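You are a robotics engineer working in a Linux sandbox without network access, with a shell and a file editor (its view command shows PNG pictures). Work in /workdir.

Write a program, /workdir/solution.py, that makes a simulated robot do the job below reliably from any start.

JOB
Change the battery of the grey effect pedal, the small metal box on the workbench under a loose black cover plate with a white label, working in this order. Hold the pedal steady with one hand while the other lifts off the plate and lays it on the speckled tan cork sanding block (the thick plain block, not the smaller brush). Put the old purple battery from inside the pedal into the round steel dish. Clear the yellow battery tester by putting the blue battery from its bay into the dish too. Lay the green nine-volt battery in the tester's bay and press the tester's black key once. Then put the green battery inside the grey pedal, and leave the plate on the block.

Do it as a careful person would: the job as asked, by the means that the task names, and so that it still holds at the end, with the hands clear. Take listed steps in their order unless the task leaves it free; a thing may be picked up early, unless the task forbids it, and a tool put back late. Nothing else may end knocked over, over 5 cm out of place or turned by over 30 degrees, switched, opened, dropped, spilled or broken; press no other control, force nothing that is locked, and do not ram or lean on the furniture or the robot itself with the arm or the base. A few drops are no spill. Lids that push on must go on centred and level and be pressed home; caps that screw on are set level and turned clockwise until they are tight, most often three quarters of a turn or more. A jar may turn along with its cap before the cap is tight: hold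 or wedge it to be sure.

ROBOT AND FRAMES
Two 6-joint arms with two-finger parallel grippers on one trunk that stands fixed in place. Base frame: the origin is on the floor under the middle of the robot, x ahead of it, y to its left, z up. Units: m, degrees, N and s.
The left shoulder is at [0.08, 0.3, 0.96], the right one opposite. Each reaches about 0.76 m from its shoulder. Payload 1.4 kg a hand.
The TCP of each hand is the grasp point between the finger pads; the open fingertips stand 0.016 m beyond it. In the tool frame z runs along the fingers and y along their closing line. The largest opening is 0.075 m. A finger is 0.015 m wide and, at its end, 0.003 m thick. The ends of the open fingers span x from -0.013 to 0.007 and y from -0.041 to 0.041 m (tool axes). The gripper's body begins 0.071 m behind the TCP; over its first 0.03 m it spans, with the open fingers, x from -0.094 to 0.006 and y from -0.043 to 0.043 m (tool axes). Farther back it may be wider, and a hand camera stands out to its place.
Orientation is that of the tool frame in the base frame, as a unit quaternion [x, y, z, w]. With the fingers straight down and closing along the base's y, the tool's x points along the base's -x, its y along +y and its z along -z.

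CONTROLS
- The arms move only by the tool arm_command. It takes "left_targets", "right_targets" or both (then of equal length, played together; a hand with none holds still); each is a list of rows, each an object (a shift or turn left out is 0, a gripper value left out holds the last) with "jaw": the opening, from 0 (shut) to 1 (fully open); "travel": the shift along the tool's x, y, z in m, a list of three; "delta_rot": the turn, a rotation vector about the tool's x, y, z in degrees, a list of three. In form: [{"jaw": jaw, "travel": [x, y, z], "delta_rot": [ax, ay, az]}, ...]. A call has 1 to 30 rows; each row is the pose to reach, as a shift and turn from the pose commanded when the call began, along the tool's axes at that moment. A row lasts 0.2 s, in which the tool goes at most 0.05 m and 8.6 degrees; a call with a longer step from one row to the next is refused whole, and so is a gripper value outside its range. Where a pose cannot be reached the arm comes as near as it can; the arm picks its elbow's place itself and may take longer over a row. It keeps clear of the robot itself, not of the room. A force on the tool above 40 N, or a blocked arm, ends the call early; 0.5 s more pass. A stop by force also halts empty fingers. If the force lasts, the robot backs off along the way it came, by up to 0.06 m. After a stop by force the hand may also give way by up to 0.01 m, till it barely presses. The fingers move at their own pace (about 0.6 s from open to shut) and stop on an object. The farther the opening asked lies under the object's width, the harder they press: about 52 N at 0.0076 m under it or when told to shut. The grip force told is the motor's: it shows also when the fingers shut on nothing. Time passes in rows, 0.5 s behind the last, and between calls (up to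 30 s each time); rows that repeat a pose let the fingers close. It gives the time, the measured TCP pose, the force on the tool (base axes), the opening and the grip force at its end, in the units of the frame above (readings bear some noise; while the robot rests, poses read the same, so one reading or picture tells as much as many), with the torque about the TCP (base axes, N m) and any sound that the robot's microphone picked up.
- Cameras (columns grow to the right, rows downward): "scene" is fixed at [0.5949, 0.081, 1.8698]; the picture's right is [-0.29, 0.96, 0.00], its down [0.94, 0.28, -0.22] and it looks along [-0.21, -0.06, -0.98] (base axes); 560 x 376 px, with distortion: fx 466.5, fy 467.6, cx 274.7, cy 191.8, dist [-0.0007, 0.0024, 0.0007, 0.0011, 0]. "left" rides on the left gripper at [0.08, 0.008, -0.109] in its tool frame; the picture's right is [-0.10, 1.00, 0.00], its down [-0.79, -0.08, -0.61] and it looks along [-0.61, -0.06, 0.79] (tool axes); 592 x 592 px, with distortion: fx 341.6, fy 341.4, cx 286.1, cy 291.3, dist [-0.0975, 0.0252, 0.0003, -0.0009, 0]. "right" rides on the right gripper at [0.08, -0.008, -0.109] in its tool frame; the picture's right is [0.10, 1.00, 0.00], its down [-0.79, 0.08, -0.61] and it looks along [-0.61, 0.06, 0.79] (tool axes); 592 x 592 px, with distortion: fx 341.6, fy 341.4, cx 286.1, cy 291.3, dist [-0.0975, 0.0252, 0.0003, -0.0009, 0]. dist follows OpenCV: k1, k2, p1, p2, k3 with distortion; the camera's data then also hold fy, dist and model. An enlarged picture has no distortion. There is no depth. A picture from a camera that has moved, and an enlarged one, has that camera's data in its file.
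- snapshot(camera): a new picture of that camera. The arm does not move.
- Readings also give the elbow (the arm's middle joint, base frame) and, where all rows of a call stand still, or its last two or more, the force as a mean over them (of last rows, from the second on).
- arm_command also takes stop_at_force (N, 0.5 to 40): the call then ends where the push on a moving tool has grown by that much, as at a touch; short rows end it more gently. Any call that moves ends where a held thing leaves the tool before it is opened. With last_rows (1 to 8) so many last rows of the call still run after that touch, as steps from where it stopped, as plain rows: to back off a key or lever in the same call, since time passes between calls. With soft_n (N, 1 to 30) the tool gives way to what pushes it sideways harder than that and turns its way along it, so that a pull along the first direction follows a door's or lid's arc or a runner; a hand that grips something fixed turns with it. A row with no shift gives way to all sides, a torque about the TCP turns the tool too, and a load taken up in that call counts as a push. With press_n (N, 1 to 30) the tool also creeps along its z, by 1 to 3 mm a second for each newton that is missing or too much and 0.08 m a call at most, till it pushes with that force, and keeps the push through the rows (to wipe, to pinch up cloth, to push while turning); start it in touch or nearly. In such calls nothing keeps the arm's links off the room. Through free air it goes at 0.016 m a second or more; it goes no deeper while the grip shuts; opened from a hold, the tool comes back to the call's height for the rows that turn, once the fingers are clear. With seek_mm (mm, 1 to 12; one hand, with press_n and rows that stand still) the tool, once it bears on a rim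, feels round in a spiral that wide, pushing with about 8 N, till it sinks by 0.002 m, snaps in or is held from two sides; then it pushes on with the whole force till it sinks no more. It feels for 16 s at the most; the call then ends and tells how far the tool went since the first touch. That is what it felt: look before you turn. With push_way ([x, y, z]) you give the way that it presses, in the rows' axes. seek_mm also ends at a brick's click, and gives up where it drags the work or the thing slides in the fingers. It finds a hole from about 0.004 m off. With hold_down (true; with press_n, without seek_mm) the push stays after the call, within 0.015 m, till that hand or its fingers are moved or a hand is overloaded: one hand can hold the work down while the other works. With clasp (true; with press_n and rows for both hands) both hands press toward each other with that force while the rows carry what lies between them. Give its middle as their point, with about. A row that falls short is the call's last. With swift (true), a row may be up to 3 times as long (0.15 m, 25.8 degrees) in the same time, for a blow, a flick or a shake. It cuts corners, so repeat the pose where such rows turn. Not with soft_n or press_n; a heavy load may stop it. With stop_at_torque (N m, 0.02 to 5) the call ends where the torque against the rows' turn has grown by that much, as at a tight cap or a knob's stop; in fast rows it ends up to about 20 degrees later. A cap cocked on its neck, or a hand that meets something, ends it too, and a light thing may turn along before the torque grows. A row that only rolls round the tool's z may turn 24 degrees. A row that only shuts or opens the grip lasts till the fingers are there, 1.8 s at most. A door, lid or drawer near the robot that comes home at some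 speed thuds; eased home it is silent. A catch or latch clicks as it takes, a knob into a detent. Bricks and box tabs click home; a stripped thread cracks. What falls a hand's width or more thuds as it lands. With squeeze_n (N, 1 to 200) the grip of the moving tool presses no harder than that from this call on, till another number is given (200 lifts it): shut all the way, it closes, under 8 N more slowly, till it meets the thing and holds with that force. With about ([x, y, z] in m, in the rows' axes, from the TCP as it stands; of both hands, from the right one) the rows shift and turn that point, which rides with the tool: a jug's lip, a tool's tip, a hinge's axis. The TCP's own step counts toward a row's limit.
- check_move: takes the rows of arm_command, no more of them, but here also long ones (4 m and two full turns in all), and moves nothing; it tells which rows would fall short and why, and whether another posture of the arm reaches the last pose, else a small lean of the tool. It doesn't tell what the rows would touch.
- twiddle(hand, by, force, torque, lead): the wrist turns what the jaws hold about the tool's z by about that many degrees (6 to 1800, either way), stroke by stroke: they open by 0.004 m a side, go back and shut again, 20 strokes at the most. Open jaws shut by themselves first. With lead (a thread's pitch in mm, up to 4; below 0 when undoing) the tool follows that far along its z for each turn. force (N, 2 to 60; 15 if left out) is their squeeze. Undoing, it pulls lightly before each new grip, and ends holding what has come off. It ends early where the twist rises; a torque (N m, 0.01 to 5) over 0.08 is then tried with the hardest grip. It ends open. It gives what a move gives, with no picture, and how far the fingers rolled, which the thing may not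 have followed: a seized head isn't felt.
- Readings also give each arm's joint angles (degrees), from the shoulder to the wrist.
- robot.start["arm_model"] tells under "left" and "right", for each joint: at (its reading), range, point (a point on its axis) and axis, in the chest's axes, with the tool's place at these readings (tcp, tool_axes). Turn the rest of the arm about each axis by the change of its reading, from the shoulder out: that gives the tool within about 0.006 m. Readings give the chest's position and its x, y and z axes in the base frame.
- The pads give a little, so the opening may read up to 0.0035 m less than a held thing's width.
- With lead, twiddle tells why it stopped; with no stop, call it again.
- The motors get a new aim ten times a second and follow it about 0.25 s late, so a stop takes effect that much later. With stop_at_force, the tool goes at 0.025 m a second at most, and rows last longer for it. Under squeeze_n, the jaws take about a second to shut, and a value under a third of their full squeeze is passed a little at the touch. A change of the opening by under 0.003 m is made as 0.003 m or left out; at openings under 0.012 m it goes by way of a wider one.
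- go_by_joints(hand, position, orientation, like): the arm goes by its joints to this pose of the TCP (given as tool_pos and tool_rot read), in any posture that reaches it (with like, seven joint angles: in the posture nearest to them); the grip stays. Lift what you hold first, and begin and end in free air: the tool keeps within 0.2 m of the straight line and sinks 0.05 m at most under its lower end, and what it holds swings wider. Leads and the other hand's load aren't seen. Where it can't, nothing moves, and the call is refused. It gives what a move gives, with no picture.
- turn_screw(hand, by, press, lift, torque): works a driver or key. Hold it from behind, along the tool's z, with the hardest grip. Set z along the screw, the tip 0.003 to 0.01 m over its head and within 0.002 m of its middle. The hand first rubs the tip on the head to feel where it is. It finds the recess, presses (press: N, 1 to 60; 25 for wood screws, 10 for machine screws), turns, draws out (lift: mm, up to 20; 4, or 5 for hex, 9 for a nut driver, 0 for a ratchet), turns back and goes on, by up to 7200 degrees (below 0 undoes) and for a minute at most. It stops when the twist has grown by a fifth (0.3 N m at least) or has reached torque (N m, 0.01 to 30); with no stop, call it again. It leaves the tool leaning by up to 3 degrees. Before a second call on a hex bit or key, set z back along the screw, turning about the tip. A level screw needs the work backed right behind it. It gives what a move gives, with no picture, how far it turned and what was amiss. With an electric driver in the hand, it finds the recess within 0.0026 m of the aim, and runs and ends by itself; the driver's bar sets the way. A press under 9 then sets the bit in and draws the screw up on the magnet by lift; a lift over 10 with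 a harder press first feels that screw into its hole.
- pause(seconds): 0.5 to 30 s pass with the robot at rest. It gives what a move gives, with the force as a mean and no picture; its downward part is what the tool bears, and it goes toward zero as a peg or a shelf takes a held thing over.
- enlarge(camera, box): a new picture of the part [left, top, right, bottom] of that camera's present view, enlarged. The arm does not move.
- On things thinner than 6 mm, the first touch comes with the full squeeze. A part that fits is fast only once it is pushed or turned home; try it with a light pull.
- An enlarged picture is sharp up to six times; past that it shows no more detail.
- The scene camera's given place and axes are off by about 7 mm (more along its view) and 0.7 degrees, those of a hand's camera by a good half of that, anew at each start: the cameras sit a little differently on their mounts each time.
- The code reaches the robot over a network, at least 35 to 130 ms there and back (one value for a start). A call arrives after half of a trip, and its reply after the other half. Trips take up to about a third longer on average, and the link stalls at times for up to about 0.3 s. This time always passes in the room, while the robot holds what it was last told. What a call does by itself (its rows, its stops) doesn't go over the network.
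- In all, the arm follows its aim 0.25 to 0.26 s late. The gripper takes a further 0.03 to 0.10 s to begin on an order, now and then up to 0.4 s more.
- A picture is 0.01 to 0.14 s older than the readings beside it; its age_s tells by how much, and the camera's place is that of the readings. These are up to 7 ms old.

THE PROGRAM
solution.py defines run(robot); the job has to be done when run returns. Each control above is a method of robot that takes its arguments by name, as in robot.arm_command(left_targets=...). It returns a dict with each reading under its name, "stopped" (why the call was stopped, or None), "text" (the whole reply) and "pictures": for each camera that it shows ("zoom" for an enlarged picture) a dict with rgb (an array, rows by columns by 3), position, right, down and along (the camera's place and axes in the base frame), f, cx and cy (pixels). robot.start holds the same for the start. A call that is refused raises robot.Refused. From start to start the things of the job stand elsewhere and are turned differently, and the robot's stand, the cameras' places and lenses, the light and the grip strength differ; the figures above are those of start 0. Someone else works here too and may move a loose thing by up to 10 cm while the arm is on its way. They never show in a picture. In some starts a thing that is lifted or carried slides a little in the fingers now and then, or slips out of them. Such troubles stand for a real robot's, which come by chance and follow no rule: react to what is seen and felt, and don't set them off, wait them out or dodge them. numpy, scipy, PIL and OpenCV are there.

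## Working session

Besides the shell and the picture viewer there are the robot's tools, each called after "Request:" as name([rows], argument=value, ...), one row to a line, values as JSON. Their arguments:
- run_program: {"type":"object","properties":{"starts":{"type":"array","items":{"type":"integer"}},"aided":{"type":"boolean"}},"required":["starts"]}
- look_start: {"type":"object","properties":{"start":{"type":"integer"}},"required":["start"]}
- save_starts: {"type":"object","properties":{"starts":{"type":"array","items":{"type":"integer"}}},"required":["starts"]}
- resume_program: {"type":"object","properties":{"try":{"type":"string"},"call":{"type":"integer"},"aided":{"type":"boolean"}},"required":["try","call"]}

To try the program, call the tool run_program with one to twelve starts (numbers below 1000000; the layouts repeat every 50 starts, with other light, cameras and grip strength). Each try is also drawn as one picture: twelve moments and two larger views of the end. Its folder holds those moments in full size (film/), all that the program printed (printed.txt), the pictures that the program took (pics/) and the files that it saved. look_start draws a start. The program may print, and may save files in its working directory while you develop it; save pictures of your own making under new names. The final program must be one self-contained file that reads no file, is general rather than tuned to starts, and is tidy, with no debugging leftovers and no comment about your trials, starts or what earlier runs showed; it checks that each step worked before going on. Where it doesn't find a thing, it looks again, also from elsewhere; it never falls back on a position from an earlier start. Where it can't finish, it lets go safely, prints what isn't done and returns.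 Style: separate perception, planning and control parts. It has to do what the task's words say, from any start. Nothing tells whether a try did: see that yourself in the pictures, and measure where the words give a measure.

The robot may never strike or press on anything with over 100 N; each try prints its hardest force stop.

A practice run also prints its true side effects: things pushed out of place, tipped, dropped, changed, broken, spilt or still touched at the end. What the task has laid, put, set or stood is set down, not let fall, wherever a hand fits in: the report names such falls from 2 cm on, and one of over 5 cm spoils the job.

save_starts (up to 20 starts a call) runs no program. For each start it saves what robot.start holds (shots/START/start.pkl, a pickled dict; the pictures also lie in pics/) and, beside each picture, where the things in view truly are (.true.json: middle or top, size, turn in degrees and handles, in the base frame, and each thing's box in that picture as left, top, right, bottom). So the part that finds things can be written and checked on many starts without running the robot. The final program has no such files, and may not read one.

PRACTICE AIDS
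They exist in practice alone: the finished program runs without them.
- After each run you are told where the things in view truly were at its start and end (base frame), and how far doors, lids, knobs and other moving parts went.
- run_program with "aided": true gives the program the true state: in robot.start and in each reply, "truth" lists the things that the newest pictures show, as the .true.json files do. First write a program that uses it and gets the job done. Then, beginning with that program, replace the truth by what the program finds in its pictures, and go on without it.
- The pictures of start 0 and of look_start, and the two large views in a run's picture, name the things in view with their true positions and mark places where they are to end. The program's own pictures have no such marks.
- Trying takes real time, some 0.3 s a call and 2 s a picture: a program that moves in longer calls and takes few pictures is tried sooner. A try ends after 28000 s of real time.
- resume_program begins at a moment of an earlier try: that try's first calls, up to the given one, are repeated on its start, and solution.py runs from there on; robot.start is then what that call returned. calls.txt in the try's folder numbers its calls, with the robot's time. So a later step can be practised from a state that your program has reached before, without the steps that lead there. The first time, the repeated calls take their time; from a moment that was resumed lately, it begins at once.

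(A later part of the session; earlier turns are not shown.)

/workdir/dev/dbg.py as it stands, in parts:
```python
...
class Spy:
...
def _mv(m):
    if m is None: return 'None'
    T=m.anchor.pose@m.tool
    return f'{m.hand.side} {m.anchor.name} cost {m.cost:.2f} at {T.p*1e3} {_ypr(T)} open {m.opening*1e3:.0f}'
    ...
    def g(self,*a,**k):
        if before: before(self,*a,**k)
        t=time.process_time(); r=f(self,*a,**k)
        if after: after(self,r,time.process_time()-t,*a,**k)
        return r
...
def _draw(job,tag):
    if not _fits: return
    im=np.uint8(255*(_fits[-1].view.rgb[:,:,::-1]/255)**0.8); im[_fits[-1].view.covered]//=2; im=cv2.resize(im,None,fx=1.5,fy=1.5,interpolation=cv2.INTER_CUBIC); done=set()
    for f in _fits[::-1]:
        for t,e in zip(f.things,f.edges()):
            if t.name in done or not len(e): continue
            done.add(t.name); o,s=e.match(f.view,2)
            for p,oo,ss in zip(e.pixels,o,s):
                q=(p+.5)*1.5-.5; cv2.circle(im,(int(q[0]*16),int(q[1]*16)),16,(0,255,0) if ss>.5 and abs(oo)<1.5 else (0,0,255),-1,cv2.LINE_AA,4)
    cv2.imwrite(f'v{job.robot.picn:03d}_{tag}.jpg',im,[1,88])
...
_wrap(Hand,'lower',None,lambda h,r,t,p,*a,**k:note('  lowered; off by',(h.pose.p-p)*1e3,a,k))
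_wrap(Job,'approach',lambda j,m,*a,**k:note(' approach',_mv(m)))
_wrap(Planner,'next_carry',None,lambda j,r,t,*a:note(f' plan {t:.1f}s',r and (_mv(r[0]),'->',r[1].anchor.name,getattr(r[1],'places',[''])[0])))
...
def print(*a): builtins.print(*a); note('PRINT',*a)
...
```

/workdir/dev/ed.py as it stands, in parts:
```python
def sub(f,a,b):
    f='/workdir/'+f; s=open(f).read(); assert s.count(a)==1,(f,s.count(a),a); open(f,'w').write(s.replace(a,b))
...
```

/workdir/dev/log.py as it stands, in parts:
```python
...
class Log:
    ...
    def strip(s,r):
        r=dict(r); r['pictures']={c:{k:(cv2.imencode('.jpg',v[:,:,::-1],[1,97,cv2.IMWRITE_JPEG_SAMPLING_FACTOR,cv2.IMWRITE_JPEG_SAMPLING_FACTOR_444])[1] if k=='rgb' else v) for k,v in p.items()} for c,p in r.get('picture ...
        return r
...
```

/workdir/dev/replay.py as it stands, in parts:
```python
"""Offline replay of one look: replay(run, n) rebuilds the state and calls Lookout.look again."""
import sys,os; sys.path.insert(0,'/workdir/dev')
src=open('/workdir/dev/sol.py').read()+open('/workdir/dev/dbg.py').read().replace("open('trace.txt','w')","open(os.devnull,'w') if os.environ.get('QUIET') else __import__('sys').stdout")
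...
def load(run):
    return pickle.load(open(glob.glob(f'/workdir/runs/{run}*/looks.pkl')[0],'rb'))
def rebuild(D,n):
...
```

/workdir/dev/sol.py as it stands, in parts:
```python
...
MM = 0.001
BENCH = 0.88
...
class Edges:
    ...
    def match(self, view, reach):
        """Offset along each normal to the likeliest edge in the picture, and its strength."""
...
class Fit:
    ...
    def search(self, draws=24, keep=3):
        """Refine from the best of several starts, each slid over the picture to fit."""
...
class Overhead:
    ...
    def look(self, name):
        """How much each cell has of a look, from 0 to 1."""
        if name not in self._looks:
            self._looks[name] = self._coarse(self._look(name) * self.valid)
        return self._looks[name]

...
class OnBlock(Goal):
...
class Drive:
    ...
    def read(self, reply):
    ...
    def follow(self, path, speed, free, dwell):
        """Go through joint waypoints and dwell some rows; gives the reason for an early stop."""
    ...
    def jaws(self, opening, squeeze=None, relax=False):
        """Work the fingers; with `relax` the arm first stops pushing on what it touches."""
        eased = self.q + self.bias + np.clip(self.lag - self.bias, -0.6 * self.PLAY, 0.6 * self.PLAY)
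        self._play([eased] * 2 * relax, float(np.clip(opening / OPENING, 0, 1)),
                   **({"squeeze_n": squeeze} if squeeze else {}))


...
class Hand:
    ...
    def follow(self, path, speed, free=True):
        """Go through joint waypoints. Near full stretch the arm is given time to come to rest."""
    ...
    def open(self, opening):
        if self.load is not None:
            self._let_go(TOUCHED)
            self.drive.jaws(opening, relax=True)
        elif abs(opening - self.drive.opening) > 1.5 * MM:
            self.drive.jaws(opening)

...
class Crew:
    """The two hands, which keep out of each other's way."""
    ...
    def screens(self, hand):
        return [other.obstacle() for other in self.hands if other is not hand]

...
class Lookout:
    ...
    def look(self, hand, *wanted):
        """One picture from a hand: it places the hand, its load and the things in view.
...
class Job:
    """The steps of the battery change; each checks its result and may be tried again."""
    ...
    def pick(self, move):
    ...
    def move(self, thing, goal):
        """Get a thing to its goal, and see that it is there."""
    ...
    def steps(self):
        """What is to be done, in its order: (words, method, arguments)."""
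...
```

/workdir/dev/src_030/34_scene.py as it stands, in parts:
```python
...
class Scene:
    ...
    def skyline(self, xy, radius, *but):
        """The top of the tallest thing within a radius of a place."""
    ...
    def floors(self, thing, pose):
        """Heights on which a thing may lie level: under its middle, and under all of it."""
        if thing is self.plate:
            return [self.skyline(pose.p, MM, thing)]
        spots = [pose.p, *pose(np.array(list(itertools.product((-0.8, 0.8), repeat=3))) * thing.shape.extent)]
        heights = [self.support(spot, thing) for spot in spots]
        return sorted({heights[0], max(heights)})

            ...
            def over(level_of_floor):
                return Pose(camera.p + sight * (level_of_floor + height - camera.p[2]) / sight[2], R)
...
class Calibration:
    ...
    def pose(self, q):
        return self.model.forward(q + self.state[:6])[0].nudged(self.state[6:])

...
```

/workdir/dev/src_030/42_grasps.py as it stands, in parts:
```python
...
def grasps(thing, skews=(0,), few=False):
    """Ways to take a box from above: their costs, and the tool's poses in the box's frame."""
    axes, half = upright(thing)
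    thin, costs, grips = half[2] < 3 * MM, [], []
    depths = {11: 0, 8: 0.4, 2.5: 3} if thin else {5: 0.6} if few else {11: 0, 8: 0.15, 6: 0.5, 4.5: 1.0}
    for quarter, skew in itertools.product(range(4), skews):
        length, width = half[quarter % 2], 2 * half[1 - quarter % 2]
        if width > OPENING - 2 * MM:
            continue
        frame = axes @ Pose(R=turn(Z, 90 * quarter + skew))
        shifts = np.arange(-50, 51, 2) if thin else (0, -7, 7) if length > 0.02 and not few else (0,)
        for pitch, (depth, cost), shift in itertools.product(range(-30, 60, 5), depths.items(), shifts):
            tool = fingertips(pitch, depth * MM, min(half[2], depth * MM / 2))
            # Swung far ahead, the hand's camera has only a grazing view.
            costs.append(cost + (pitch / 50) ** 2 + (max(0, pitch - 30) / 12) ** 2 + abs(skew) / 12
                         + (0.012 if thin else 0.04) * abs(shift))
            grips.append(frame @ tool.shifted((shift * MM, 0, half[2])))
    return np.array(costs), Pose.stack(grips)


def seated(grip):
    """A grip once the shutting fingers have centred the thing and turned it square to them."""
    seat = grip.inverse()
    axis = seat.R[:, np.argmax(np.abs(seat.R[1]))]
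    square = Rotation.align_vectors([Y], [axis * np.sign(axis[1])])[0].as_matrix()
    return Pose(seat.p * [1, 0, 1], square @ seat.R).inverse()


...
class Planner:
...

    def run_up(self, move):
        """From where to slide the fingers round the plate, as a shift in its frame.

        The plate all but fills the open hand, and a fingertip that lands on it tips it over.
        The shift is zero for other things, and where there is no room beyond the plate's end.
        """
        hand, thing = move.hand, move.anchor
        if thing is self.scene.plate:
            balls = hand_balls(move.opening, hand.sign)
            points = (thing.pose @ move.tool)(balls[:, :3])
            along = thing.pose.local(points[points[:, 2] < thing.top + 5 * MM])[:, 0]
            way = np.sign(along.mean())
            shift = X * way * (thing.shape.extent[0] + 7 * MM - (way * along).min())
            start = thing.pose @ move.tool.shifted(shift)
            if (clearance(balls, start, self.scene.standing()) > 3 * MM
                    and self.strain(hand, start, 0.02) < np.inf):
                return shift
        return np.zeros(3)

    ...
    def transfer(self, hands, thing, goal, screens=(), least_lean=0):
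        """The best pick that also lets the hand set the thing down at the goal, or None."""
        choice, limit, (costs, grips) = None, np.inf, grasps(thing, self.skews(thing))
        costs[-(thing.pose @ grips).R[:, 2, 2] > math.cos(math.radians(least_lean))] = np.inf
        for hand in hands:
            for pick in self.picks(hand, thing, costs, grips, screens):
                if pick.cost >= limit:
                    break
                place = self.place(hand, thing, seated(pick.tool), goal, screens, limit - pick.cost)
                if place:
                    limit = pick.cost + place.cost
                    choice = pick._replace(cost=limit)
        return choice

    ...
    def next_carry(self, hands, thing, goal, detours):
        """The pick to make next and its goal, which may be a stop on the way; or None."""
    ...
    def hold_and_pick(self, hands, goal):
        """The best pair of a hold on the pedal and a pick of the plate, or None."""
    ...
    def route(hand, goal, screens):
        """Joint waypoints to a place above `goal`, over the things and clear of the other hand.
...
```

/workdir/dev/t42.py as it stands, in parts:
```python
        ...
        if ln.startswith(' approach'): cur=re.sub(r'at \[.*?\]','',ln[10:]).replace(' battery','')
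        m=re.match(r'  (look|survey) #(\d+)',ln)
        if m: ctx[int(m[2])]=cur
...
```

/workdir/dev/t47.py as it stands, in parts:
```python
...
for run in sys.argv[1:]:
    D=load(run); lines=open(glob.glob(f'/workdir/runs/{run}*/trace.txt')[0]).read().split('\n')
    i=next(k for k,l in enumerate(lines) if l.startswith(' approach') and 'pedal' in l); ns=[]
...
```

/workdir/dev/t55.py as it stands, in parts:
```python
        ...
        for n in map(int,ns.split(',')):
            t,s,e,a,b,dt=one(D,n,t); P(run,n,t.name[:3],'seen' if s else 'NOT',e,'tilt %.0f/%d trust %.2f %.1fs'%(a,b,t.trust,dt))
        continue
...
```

View /workdir/view/a.png

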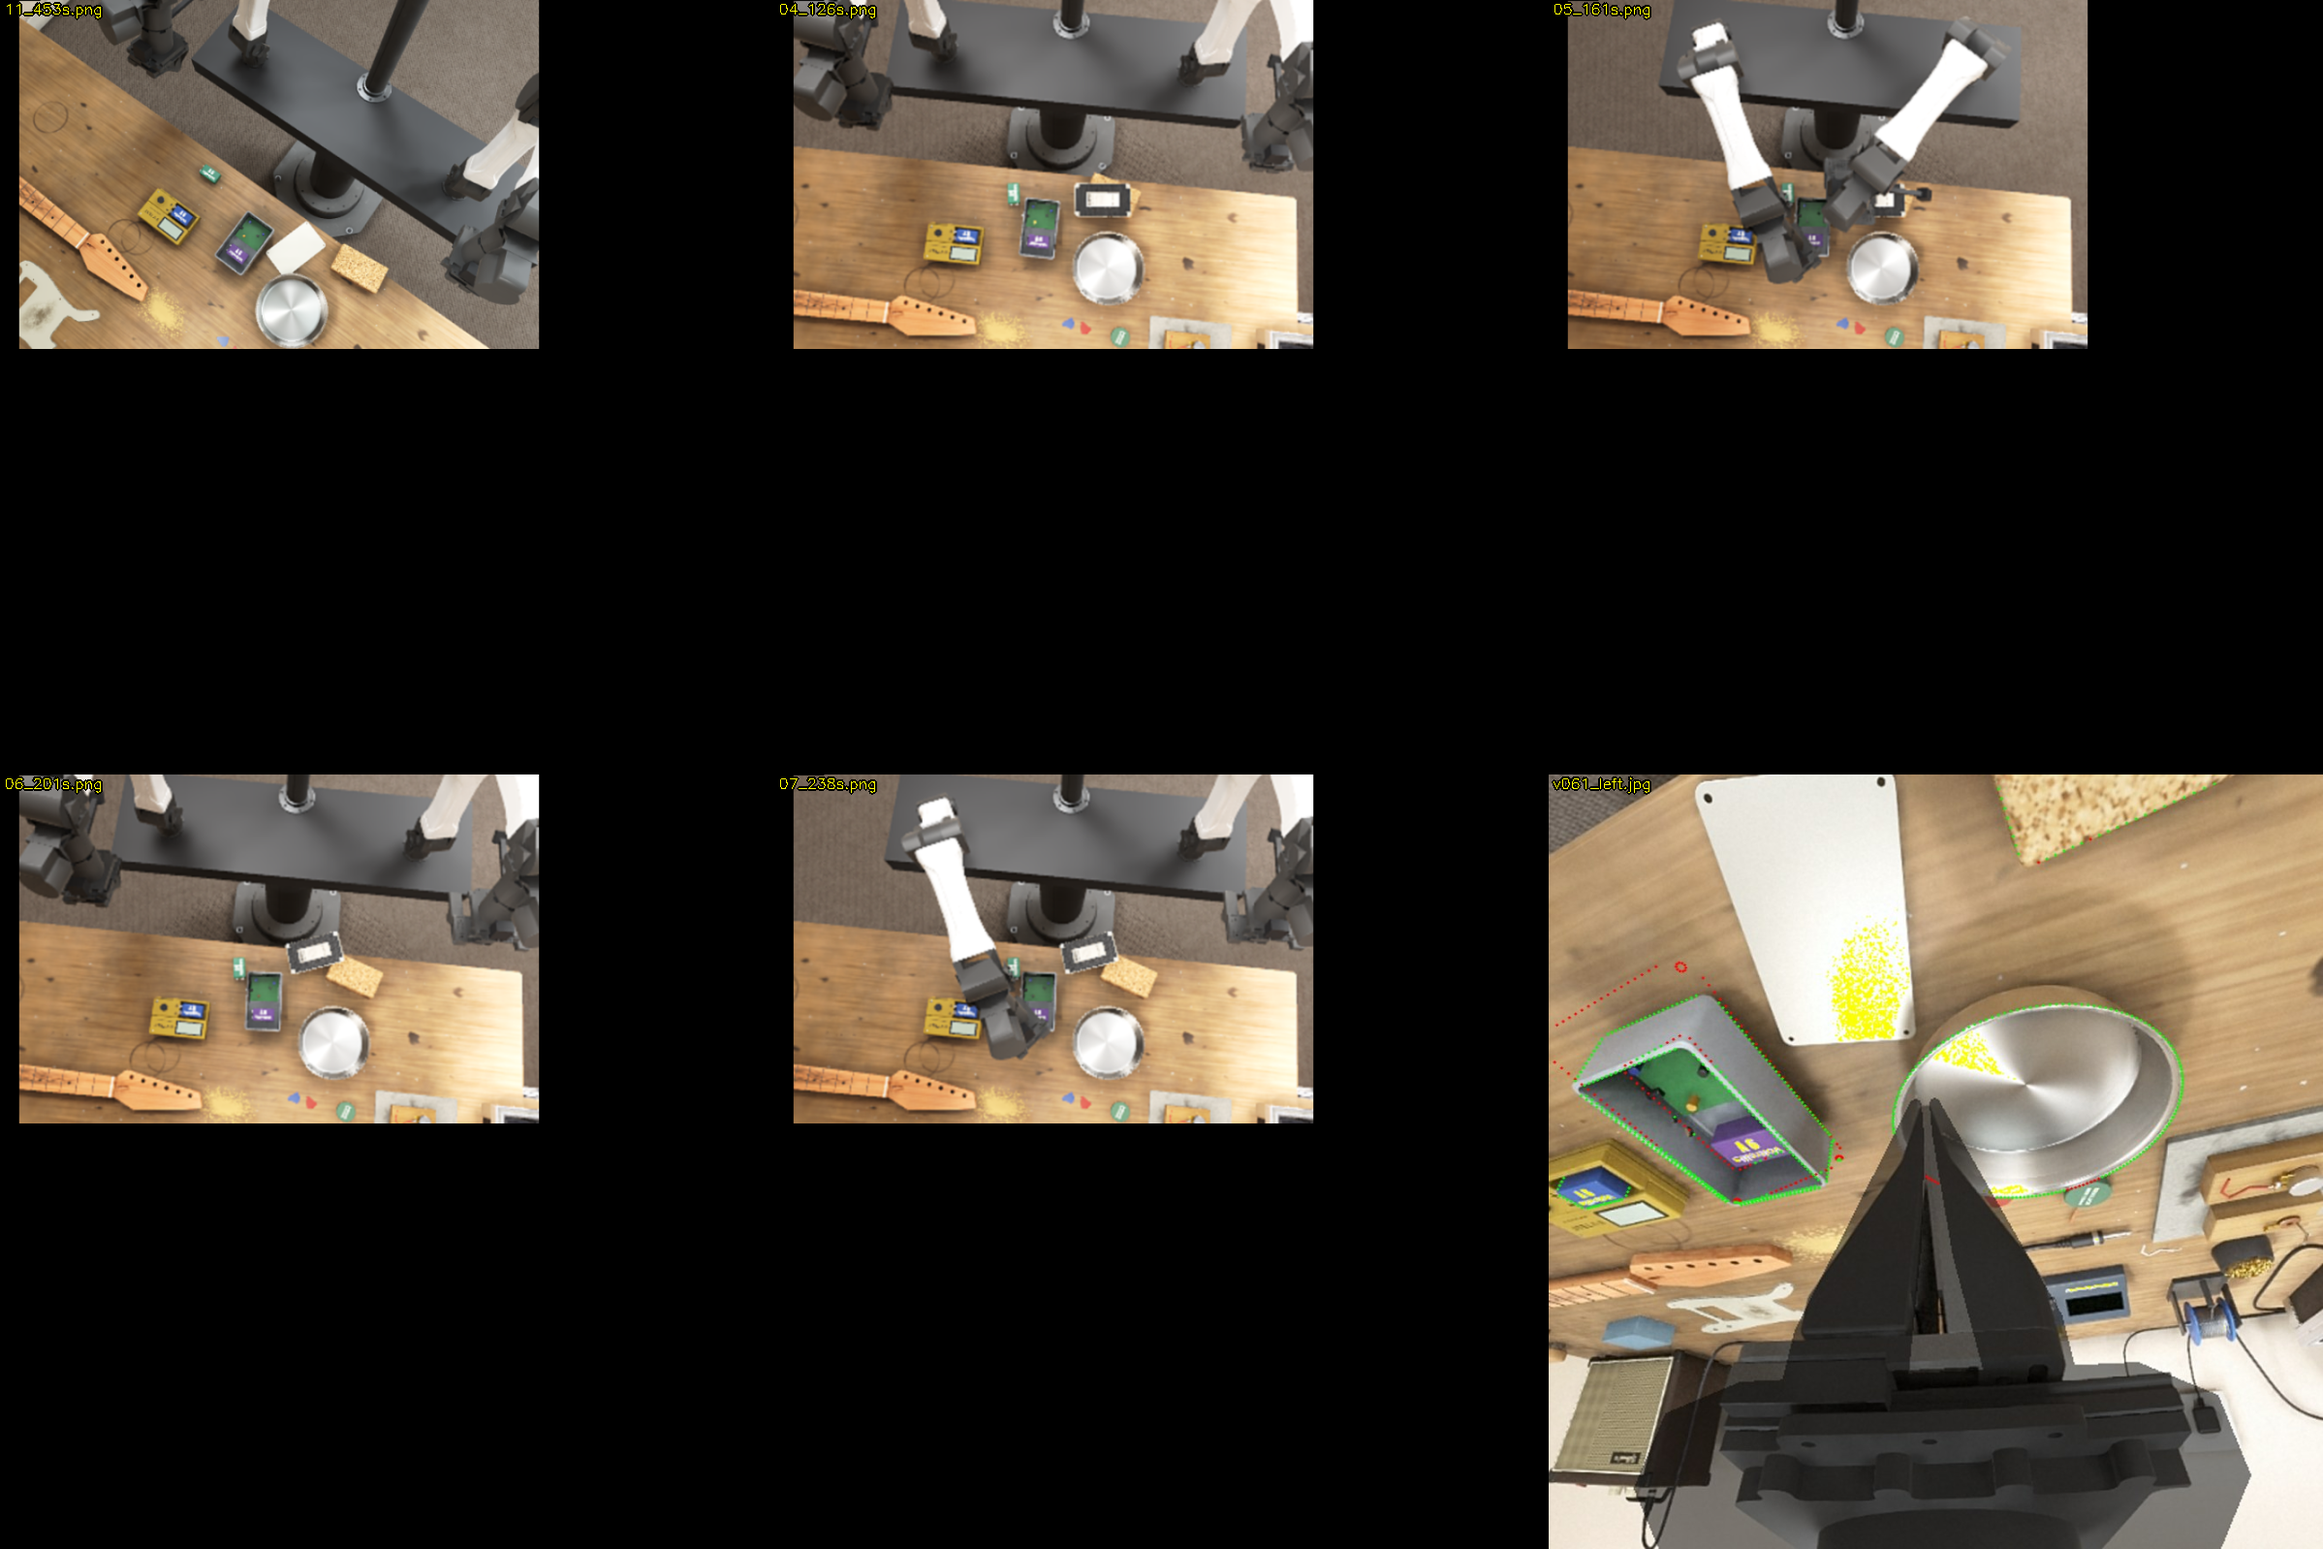

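```bash
cd /workdir; python3 - <<'E'
import glob,re,collections
C=collections.Counter(); S=collections.Counter(); n=0; seen=set()
for f in sorted(glob.glob('runs/0*/trace.txt')):
    r=int(f.split('/')[1][:3])
    if r<8 or r>30: continue
    st=f.split('/')[1].split('start')[1]
    thing=None; t0=None; n+=1; seen.add(st)
    for ln in open(f):
        if ln.startswith('MOVE'): thing=ln[5:].strip()
        m=re.search(r'PRINT Trying again: the (.*) slipped',ln)
        if m: S[m[1]]+=1; print(f.split('/')[1],m[1])
        if ln.startswith('     grip'): C[thing,'SLID' in ln]+=1
print(n,len(seen),S); print(sorted(C.items(),key=str))
E
```

```text
013_start1 blue battery
013_start1 blue battery
017_start4 green battery
019_start18 blue battery
019_start19 purple battery
020_start23 green battery
020_start25 blue battery
028_start56 purple battery
028_start56 purple battery
029_start59 blue battery
029_start59 blue battery
029_start59 blue battery
029_start64 blue battery
030_start54 purple battery
030_start71 green battery
100 62 Counter({'blue battery': 8, 'purple battery': 4, 'green battery': 3})
[(('blue battery', False), 417), (('blue battery', True), 21), (('green battery', False), 653), (('green battery', True), 8), (('plate', False), 314), (('plate', True), 3), (('purple battery', False), 311), (('purple battery', True), 6)]
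```

```bash
cd /workdir; python3 - <<'E'
import glob,re,collections
for f in sorted(glob.glob('runs/0*/trace.txt')):
    r=int(f.split('/')[1][:3])
    if r<8 or r>30: continue
    thing=None; L=open(f).read().split('\n'); g=[]
    for k,ln in enumerate(L):
        if ln.startswith('MOVE'): thing=ln[5:].strip()
        if ln.startswith('     grip') and thing=='plate': g.append(ln)
    if any('SLID' in x for x in g): print(f); print('\n'.join(g))
print()
for f in ['013_start1','017_start4','019_start18','019_start19','020_start23','020_start25','028_start56','029_start59','029_start64','030_start54','030_start71']:
    L=open(f'runs/{f}/trace.txt').read().split('\n')
    for k,ln in enumerate(L):
        if 'slipped' in ln and 'PRINT' in ln:
            j=max(i for i in range(k) if 'jaw=0.0' in L[i] and re.search(r'w=(1[0-9]|2[0-9]|4\d)',L[i]))
            t=lambda s:int(re.search(r't=(\d+)',s)[1])
            i=max(i for i in range(k) if L[i].startswith('   #') and 'jaw' not in L[i])
            print(f,ln[20:50],'grip at',t(L[j]),'lost by',t(L[i]),L[i][:150])
E
```

```text
runs/013_start5/trace.txt
     grip [-35.9   0.5  34. ]  yaw -0 pitch 29 roll 1 load tilt [-0.4  1.2]
     grip [-23.6   0.9  39.4] SLID yaw -21 pitch 31 roll -1 load tilt [-12.3   1. ]
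     grip [-23.3   0.9  39.1]  yaw -21 pitch 32 roll -2 load tilt [-12.4   1.7]
     grip [-23.3   0.9  38.5]  yaw -20 pitch 46 roll -4 load tilt [ 1.9 -1.4]
     grip [-22.9   0.9  38.3]  yaw -20 pitch 43 roll -3 load tilt [-1.3  0.7]
     grip [-22.9   0.9  38.2]  yaw -20 pitch 44 roll -3 load tilt [-0.1 -0.1]
runs/016_start3/trace.txt
     grip [-35.9   0.4  43.3]  yaw 2 pitch 38 roll 1 load tilt [-1.   1.3]
     grip [-35.9   0.4  43.3]  yaw -94 pitch 39 roll 9 load tilt [-0.6  8.9]
     grip [-35.9   0.4  43.3]  yaw -94 pitch 39 roll 9 load tilt [-0.6  8.9]
     grip [-35.9   0.4  43.3]  yaw -97 pitch 38 roll 8 load tilt [-1.1  8.3]
     grip [-35.9   0.4  43.3]  yaw -96 pitch 40 roll 5 load tilt [0.8 5.5]
     grip [-35.9   0.4  43.3]  yaw -96 pitch 40 roll 4 load tilt [1.1 4.3]
     grip [-35.9   0.4  43.3]  yaw -5 pitch 17 roll 0 load tilt [-22.7   0.6]
     grip [-35.9   0.4  43.3]  yaw -5 pitch 17 roll 0 load tilt [-22.7   0.5]
     grip [-35.9   0.4  43.3]  yaw -7 pitch 43 roll -0 load tilt [ 3.3 -0.2]
     grip [-35.9   0.4  43.3]  yaw -7 pitch 39 roll 0 load tilt [-0.4  0.3]
     grip [-35.9   0.4  43.3]  yaw -7 pitch 39 roll 0 load tilt [-0.4  0.3]
     grip [-28.9  -0.7  47.4] SLID yaw -97 pitch 37 roll 7 load tilt [-12.9   7.5]
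     grip [-28.9  -0.1  47.2]  yaw -5 pitch 17 roll 0 load tilt [-32.1   0.2]
     grip [-29.    0.   47.3]  yaw -5 pitch 17 roll 0 load tilt [-32.1   0.3]
     grip [-27.9  -1.1  47.8]  yaw -6 pitch 53 roll 0 load tilt [5.3 1.7]
     grip [-28.8  -0.1  47.2]  yaw -6 pitch 49 roll 0 load tilt [-0.5  0.1]
runs/028_start51/trace.txt
     grip [-44.1  -0.6  36.6]  yaw 0 pitch 32 roll 2 load tilt [-1.3  0.8]
     grip [-44.1  -0.6  36.6]  yaw -86 pitch 34 roll 5 load tilt [0.3 3.5]
     grip [-43.   -1.6  51.2] SLID yaw -86 pitch 34 roll 2 load tilt [-10.3  -0.8]
     grip [-42.3  -0.9  51.7]  yaw -86 pitch 34 roll 1 load tilt [-11.8  -2.4]
     grip [-42.5  -1.5  51.4]  yaw -86 pitch 49 roll 6 load tilt [3.7 4.9]
     grip [-42.4  -1.5  51.4]  yaw -85 pitch 49 roll 4 load tilt [4.1 2.1]
     grip [-42.4  -1.5  51.4]  yaw -86 pitch 50 roll 3 load tilt [4.7 1.2]
     grip [-42.4  -1.6  51.4]  yaw -86 pitch 51 roll 3 load tilt [5.4 1.4]

013_start1 the blue battery slipped out o grip at 179 lost by 183    #115 t=183 right rows=8  [ 551.  -131.5  970.3] w=17.6 g=0 F= [ 1.3  1.2 -0.4] stopped=stopped in row 4 (right hand): the held thing left the tool;
013_start1 the blue battery slipped out o grip at 200 lost by 204    #131 t=204 right rows=10  [ 529.9 -128.4  966. ] w=0.0 g=11 F= [ 0.1 -0.3  1.1] stopped=stopped in row 5 (right hand): the held thing left the tool
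017_start4 the green battery slipped out  grip at 327 lost by 332    #181 t=332 right rows=23  [ 491.1 -192.5  977.5] w=0.0 g=44 F= [-0.1  0.6  1.2] stopped=stopped in row 7 (right hand): the held thing left the tool
019_start18 the blue battery slipped out o grip at 185 lost by 190    #104 t=190 right rows=24  [ 511.6 -133.3  975.9] w=0.0 g=40 F= [ 0.3 -0.3 -0.1] stopped=stopped in row 6 (right hand): the held thing left the tool
019_start19 the purple battery slipped out grip at 146 lost by 148    #79 t=148 left rows=6  [446.1 -32.8 965. ] w=0.0 g=39 F= [ 0.4  0.1 -0.1] stopped=stopped in row 6 (left hand): the held thing left the tool; the c
020_start23 the green battery slipped out  grip at 311 lost by 317    #176 t=317 right rows=12  [451.9  36.7 985.7] w=0.0 g=44 F= [-0.4  0.   0.6] stopped=stopped in row 12 (right hand): the held thing left the tool; 
020_start25 the blue battery slipped out o grip at 238 lost by 242    #132 t=242 right rows=26  [ 553.3 -136.4  999.6] w=0.0 g=38 F= [4.3 0.7 1.6] stopped=stopped in row 5 (right hand): the held thing left the tool; t
028_start56 the purple battery slipped out grip at 207 lost by 209    #71 t=209 left rows=6  [548.1  33.5 953.9] w=0.0 g=39 F= [-5.   1.6 -2.3] stopped=stopped in row 6 (left hand): the held thing left the tool; the c
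028_start56 the purple battery slipped out grip at 230 lost by 232    #86 t=232 left rows=6  [547.6  33.5 949.9] w=0.0 g=38 F= [-0.2  0.9 -0.2] stopped=stopped in row 5 (left hand): the held thing left the tool; the c
029_start59 the blue battery slipped out o grip at 215 lost by 217    #99 t=217 right rows=3  [ 498.9 -172.2  943.3] w=0.0 g=41 F= [ 0.6 -0.2 -0.2] stopped=stopped in row 3 (right hand): the held thing left the tool; 
029_start59 the blue battery slipped out o grip at 237 lost by 242    #112 t=242 right rows=30  [ 500.7 -173.5 1010.7] w=0.0 g=40 F= [-3.4  0.9 -1.2] stopped=stopped in row 6 (right hand): the held thing left the tool
029_start59 the blue battery slipped out o grip at 275 lost by 283    #129 t=283 right rows=16  [528.7   8.  979.2] w=0.0 g=42 F= [2.  1.8 1.6] stopped=stopped in row 9 (right hand): the held thing left the tool; the 
029_start64 the blue battery slipped out o grip at 279 lost by 286    #125 t=286 left rows=15  [566.9 140.  971.6] w=0.0 g=44 F= [ 1.3 -0.3 -0.1] stopped=stopped in row 11 (left hand): the held thing left the tool; th
030_start54 the purple battery slipped out grip at 149 lost by 151    #71 t=151 right rows=6  [547.  -73.2 962.2] w=0.0 g=40 F= [1.8 1.2 1.4] stopped=stopped in row 5 (right hand): the held thing left the tool; the co
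030_start71 the green battery slipped out  grip at 288 lost by 293    #159 t=293 right rows=12  [457.8 -79.6 983.5] w=0.0 g=40 F= [1.8 0.1 0.7] stopped=stopped in row 8 (right hand): the held thing left the tool; the 
```

```bash
cd /workdir; python3 - <<'E'
import sys; sys.path.insert(0,'/workdir/dev')
from ed import *
G='src/42_grasps.py'
sub(G,'''    depths = {11: 0, 8: 0.4, 2.5: 3} if thin else {5: 0.6} if few else {11: 0, 8: 0.15, 6: 0.5, 4.5: 1.0}
''','''    if thin:
        depths = {2.5: 0} if thing.top < BENCH + 8 * MM else {11: 0, 8: 0.4}
    else:
        depths = {5: 0.6} if few else {11: 0, 8: 0.15, 6: 0.5, 4.5: 1.0}
''')
sub(G,'''        The shift is zero for other things, and where there is no room beyond the plate's end.
        """
        hand, thing = move.hand, move.anchor
        if thing is self.scene.plate:
''','''        The shift is zero for other things, and where there is no room beyond the plate's end.
        """
        hand, thing = move.hand, move.anchor
        if self.tippy(thing):
''')
sub(G,'''    def run_up(self, move):
        """From where to slide the fingers round the plate, as a shift in its frame.

        The plate all but fills the open hand, and a fingertip that lands on it tips it over.
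        The shift is zero for other things, and where there is no room beyond the plate's end.
''','''    def tippy(self, thing):
        """The plate all but fills the open hand; a fingertip that lands on it can tip it over."""
        return thing is self.scene.plate and thing.top > BENCH + 8 * MM

    def run_up(self, move):
        """From where to slide the fingers round a tippy thing, as a shift in its frame.

        The shift is zero for other things, and where there is no room beyond the thing's end.
''')
sub(G,'''                place = self.place(hand, thing, seated(pick.tool), goal, screens, limit - pick.cost)
                if place:
                    limit = pick.cost + place.cost
''','''                cost = pick.cost + 3 * (self.tippy(thing) and not self.run_up(pick).any())
                place = self.place(hand, thing, seated(pick.tool), goal, screens, limit - cost)
                if place:
                    limit = cost + place.cost
''')
sub('src/34_scene.py','''            return [self.skyline(pose.p, MM, thing)]
''','''            return sorted({self.skyline(pose.p, radius, thing) for radius in (MM, 0.045)})
''')
E
cat dev/ed.py; dev/build.sh dev/dbg.py
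cat > dev/t63.py <<'E'
"""Plate plans (first, or at given look) with the present planner vs the recorded ones."""
from replay import *
import replay as rp,time,re,io
rp._out=io.StringIO()
P=builtins.print
for run in sys.argv[1:]:
    run,_,at=run.partition(':')
    D=load(run); lines=open(glob.glob(f'/workdir/runs/{run}*/trace.txt')[0]).read().split('\n')
    LL=[l for l in D['looks'] if 'n' in l]; ns=[l['n'] for l in LL]; last=None
    if at:
        job,L,by=rebuild(D,int(at)); os.chdir('/tmp/rp'); job.scene.plate.handled=True; t=time.time()
        seen=job.lookout.look(getattr(job.crew,L['side']),job.scene.plate); s=job.scene; tr=L['truth']['plate']
        P(run,'plate',s.plate in seen,'trust %.2f'%s.plate.trust,(s.plate.pose.p-tr['centre'])*1e3,'ped',(s.pedal.pose.p-L['truth']['pedal']['centre'])*1e3,'tilt %.0f'%np.degrees(np.arccos(s.plate.pose.R[2,2])),tr['tilt'],'%.0fs'%(time.time()-t))
    else:
        for ln in lines:
            m=re.match(r'  (look|survey) #(\d+)',ln)
            if m: last=int(m[2])
            if ln.startswith(' approach'): break
        job,L,by=rebuild(D,ns[ns.index(last)+1]); s=job.scene
        P(run); [P('   old',l[10:90]) for l in lines if l.startswith(' approach')][:0] if 0 else [P('   old',l[10:90]) for l in [l for l in lines if l.startswith(' approach')][:2]]
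    t=time.time(); r=job.planner.hold_and_pick(job.crew.hands,OnBlock(s,s.block))
    if not r: r=job.planner.next_carry(job.crew.hands,s.plate,OnBlock(s,s.block),0); r=r and r[:1]
    [P('   new',rp._mv(m),job.planner.run_up(m)*1e3) for m in r or []]; r or P('   NONE'); P('   %.0fs'%(time.time()-t))
E
cd dev; OMP_NUM_THREADS=1 QUIET=1 timeout 500 python3 t63.py 031_start72:66 031_start74:70 031_start80:56 031_start73:59 031_start76:57 031_start76:103 030_start52 030_start54 030_start55 030_start62 030_start65 030_start66
```

```text
def sub(f,a,b):
    f='/workdir/'+f; s=open(f).read(); assert s.count(a)==1,(f,s.count(a),a); open(f,'w').write(s.replace(a,b))
def between(f,a,b,new):
    f='/workdir/'+f; s=open(f).read(); i=s.index(a); j=s.index(b,i) if b else len(s); open(f,'w').write(s[:i]+new+s[j:])
031_start72 plate True trust 0.98 [ 4.7 -1.7  0.5] ped [ 4.8 -1.9  0. ] tilt 0 0 1s
   new right pedal cost 0.55 at [ 527.4 -107.9  936.2] yaw 44 pitch 25 roll 0 open 26 [0. 0. 0.]
   new left plate cost 2.44 at [393.4   5.  897.3] yaw -1 pitch 35 roll 0 open 75 [0. 0. 0.]
   0s
031_start74 plate True trust 0.96 [-9.1 14.1 -0.4] ped [-9.3 14.1 -0. ] tilt 0 0 1s
   NONE
   0s
031_start80 plate True trust 0.98 [-8.9  2.7 -0.1] ped [-8.5  2.7  0. ] tilt 0 0 1s
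   NONE
   0s
031_start73 plate True trust 0.80 [  0.7 -23.8  -1.1] ped [ -1.  -25.2   0. ] tilt 7 8 3s
   new right pedal cost 0.41 at [359.3 -15.8 936.3] yaw 89 pitch 20 roll 0 open 18 [0. 0. 0.]
   new left plate cost 0.08 at [372.4 192.1 921.8] yaw -58 pitch 3 roll 7 open 75 [73.9  0.   0. ]
   0s
031_start76 plate True trust 0.92 [-11.3  -6.6   1.1] ped [-10.3  -6.6   0. ] tilt 0 0 1s
   new right pedal cost 0.65 at [512.3 -62.5 936.1] yaw 45 pitch 30 roll 0 open 26 [0. 0. 0.]
   new left plate cost 0.69 at [387.5  63.8 919.7] yaw -84 pitch 20 roll 0 open 75 [35.  0.  0.]
   0s
031_start76 plate True trust 0.98 [-12.3  -6.4   0.7] ped [-12.  -6.   0.] tilt 15 16 3s
   new right pedal cost 0.65 at [510.9 -62.1 936.1] yaw 49 pitch 30 roll 0 open 26 [0. 0. 0.]
   new left plate cost 0.27 at [332.8  73.7 908.5] yaw -73 pitch -3 roll 9 open 75 [-93.4  -0.   -0. ]
   1s
030_start52
   old right pedal cost 0.99 at [540.1 -52.7 934.3] yaw 90 pitch 50 roll 0 open 18
   old left plate cost 0.79 at [401.8 -25.6 937.3] yaw -1 pitch 20 roll 0 open 75
   new right pedal cost 0.99 at [540.1 -52.7 934.3] yaw 90 pitch 50 roll 0 open 18 [0. 0. 0.]
   new left plate cost 0.79 at [400.7 -23.3 937.3] yaw -1 pitch 20 roll 0 open 75 [-27.7  -0.   -0. ]
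   0s
030_start54
   old right pedal cost 2.72 at [571.4 -97.6 934.9] yaw 53 pitch 45 roll 0 open 22
   old left plate cost 5.96 at [436.8 -54.9 936.4] yaw -1 pitch 40 roll 0 open 75
   new right pedal cost 2.61 at [571.4 -97.6 934.9] yaw 53 pitch 45 roll 0 open 22 [0. 0. 0.]
   new left plate cost 5.71 at [437.4 -53.7 936.4] yaw -1 pitch 40 roll 0 open 75 [-25.7  -0.   -0. ]
   4s
030_start55
   old right pedal cost 1.18 at [523.8 -89.8 933.5] yaw 90 pitch 55 roll 0 open 18
   old left plate cost 0.98 at [384.8 -70.6 937.1] yaw -1 pitch 30 roll 0 open 75
   new right pedal cost 1.20 at [523.8 -89.8 933.5] yaw 90 pitch 55 roll 0 open 18 [0. 0. 0.]
   new left plate cost 0.98 at [383.8 -69.1 937.1] yaw -1 pitch 30 roll 0 open 75 [-26.1  -0.   -0. ]
   1s
030_start62
   old right pedal cost 1.72 at [517.6   1.1 933.5] yaw 90 pitch 55 roll 0 open 18
   old left plate cost 0.76 at [379.9  26.3 937.1] yaw -0 pitch 15 roll 0 open 75
   new right pedal cost 1.71 at [517.6   1.1 933.5] yaw 90 pitch 55 roll 0 open 18 [0. 0. 0.]
   new left plate cost 0.75 at [380.   28.8 937.1] yaw -0 pitch 15 roll 0 open 75 [-29.8  -0.   -0. ]
   1s
030_start65
   old right pedal cost 0.99 at [542.8 -34.3 934.3] yaw 90 pitch 50 roll -0 open 18
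   old left plate cost 0.80 at [405.8  -5.7 937.3] yaw 0 pitch 20 roll -0 open 75
   new right pedal cost 0.99 at [542.8 -34.3 934.3] yaw 90 pitch 50 roll -0 open 18 [0. 0. 0.]
   new left plate cost 0.80 at [403.   -5.7 937.3] yaw -0 pitch 20 roll 0 open 75 [-27.7  -0.   -0. ]
   1s
030_start66
   old right pedal cost 1.01 at [535.7 -57.9 934.3] yaw 90 pitch 50 roll -0 open 18
   old left plate cost 0.81 at [397.3 -29.9 937.3] yaw -1 pitch 20 roll 0 open 75
   new right pedal cost 0.99 at [535.7 -57.9 934.3] yaw 90 pitch 50 roll -0 open 18 [0. 0. 0.]
   new left plate cost 0.79 at [396.4 -27.8 937.3] yaw -1 pitch 20 roll 0 open 75 [-27.7  -0.   -0. ]
   1s
```

```bash
cd /workdir; python3 - <<'E'
import sys; sys.path.insert(0,'/workdir/dev')
from ed import *
G='src/42_grasps.py'
sub(G,'''        depths = {2.5: 0} if thing.top < BENCH + 8 * MM else {11: 0, 8: 0.4}
''','''        to_bench = max(1, round((thing.pose.p[2] + half[2] - BENCH) / MM - 0.8, 1))
        depths = {min(11, to_bench): 0, min(8, to_bench): 0.4}
''')
E
cat > dev/inject.py <<'E'

# ---- practice only: let the plate fall part of the way through its first carry, to try the recovery
_travel0=Crew._travel; _dropped=[]
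def _travel1(self,hand,q):
    if hand.load is not None and hand.load.name=='plate' and not _dropped:
        f=np.random.default_rng(int(hand.robot.start['pictures']['scene']['rgb'].sum())).uniform(-0.3,0.6); _dropped.append(f)
        way=self.planner.route(hand,q,self.screens(hand))
        hand.follow(way[:2]+[way[1]+(way[2]-way[1])*max(f,0.01)],0.11)
        hand.drive.jaws(0.075); hand.drive.jaws(0.0); print('INJECTED DROP at %.2f'%f)
        hand.follow([hand.drive.q+np.eye(6)[1]*-0.3],0.05)
    _travel0(self,hand,q)
Crew._travel=_travel1
def main(spy):
    job=Job(spy); steps=job.steps; job.steps=lambda:steps()[:2]; job.run()
E
sed -i 's/im=np.uint8(255\*(_fits\[-1\].view.rgb\[:,:,::-1\]\/255)\*\*0.8)/im=np.uint8(255*np.clip(_fits[-1].view.rgb[:,:,::-1]\/255,0,1)**0.8)/' dev/dbg.py
dev/build.sh dev/dbg.py dev/inject.py; cd dev; OMP_NUM_THREADS=1 QUIET=1 timeout 500 python3 t63.py 031_start72:66 031_start74:70 031_start80:56; grep -h INJECTED ../runs/031*/printed.txt
```

```text
031_start72 plate True trust 0.98 [ 4.7 -1.7  0.5] ped [ 4.8 -1.9  0. ] tilt 0 0 1s
   new right pedal cost 0.55 at [ 527.4 -107.9  936.2] yaw 44 pitch 25 roll 0 open 26 [0. 0. 0.]
   new left plate cost 2.88 at [393.5   5.  897.6] yaw -1 pitch 35 roll 0 open 75 [0. 0. 0.]
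   0s
031_start74 plate True trust 0.96 [-9.1 14.1 -0.4] ped [-9.3 14.1 -0. ] tilt 0 0 1s
   new right pedal cost 0.65 at [512.  -43.1 936.1] yaw 45 pitch 30 roll 0 open 26 [0. 0. 0.]
   new left plate cost 1.69 at [409.  104.6 898. ] yaw -36 pitch 15 roll -0 open 75 [0. 0. 0.]
   1s
031_start80 plate True trust 0.98 [-8.9  2.7 -0.1] ped [-8.5  2.7  0. ] tilt 0 0 1s
   new right pedal cost 0.98 at [451.8  10.1 934.9] yaw 89 pitch 45 roll 0 open 18 [0. 0. 0.]
   new left plate cost 1.46 at [461.9 128.7 897.9] yaw 4 pitch 15 roll 0 open 75 [0. 0. 0.]
   1s
INJECTED DROP at 0.11
INJECTED DROP at 0.68
INJECTED DROP at 0.34
INJECTED DROP at 0.83
INJECTED DROP at 0.80
INJECTED DROP at -0.07
INJECTED DROP at 0.46
INJECTED DROP at 0.43
```

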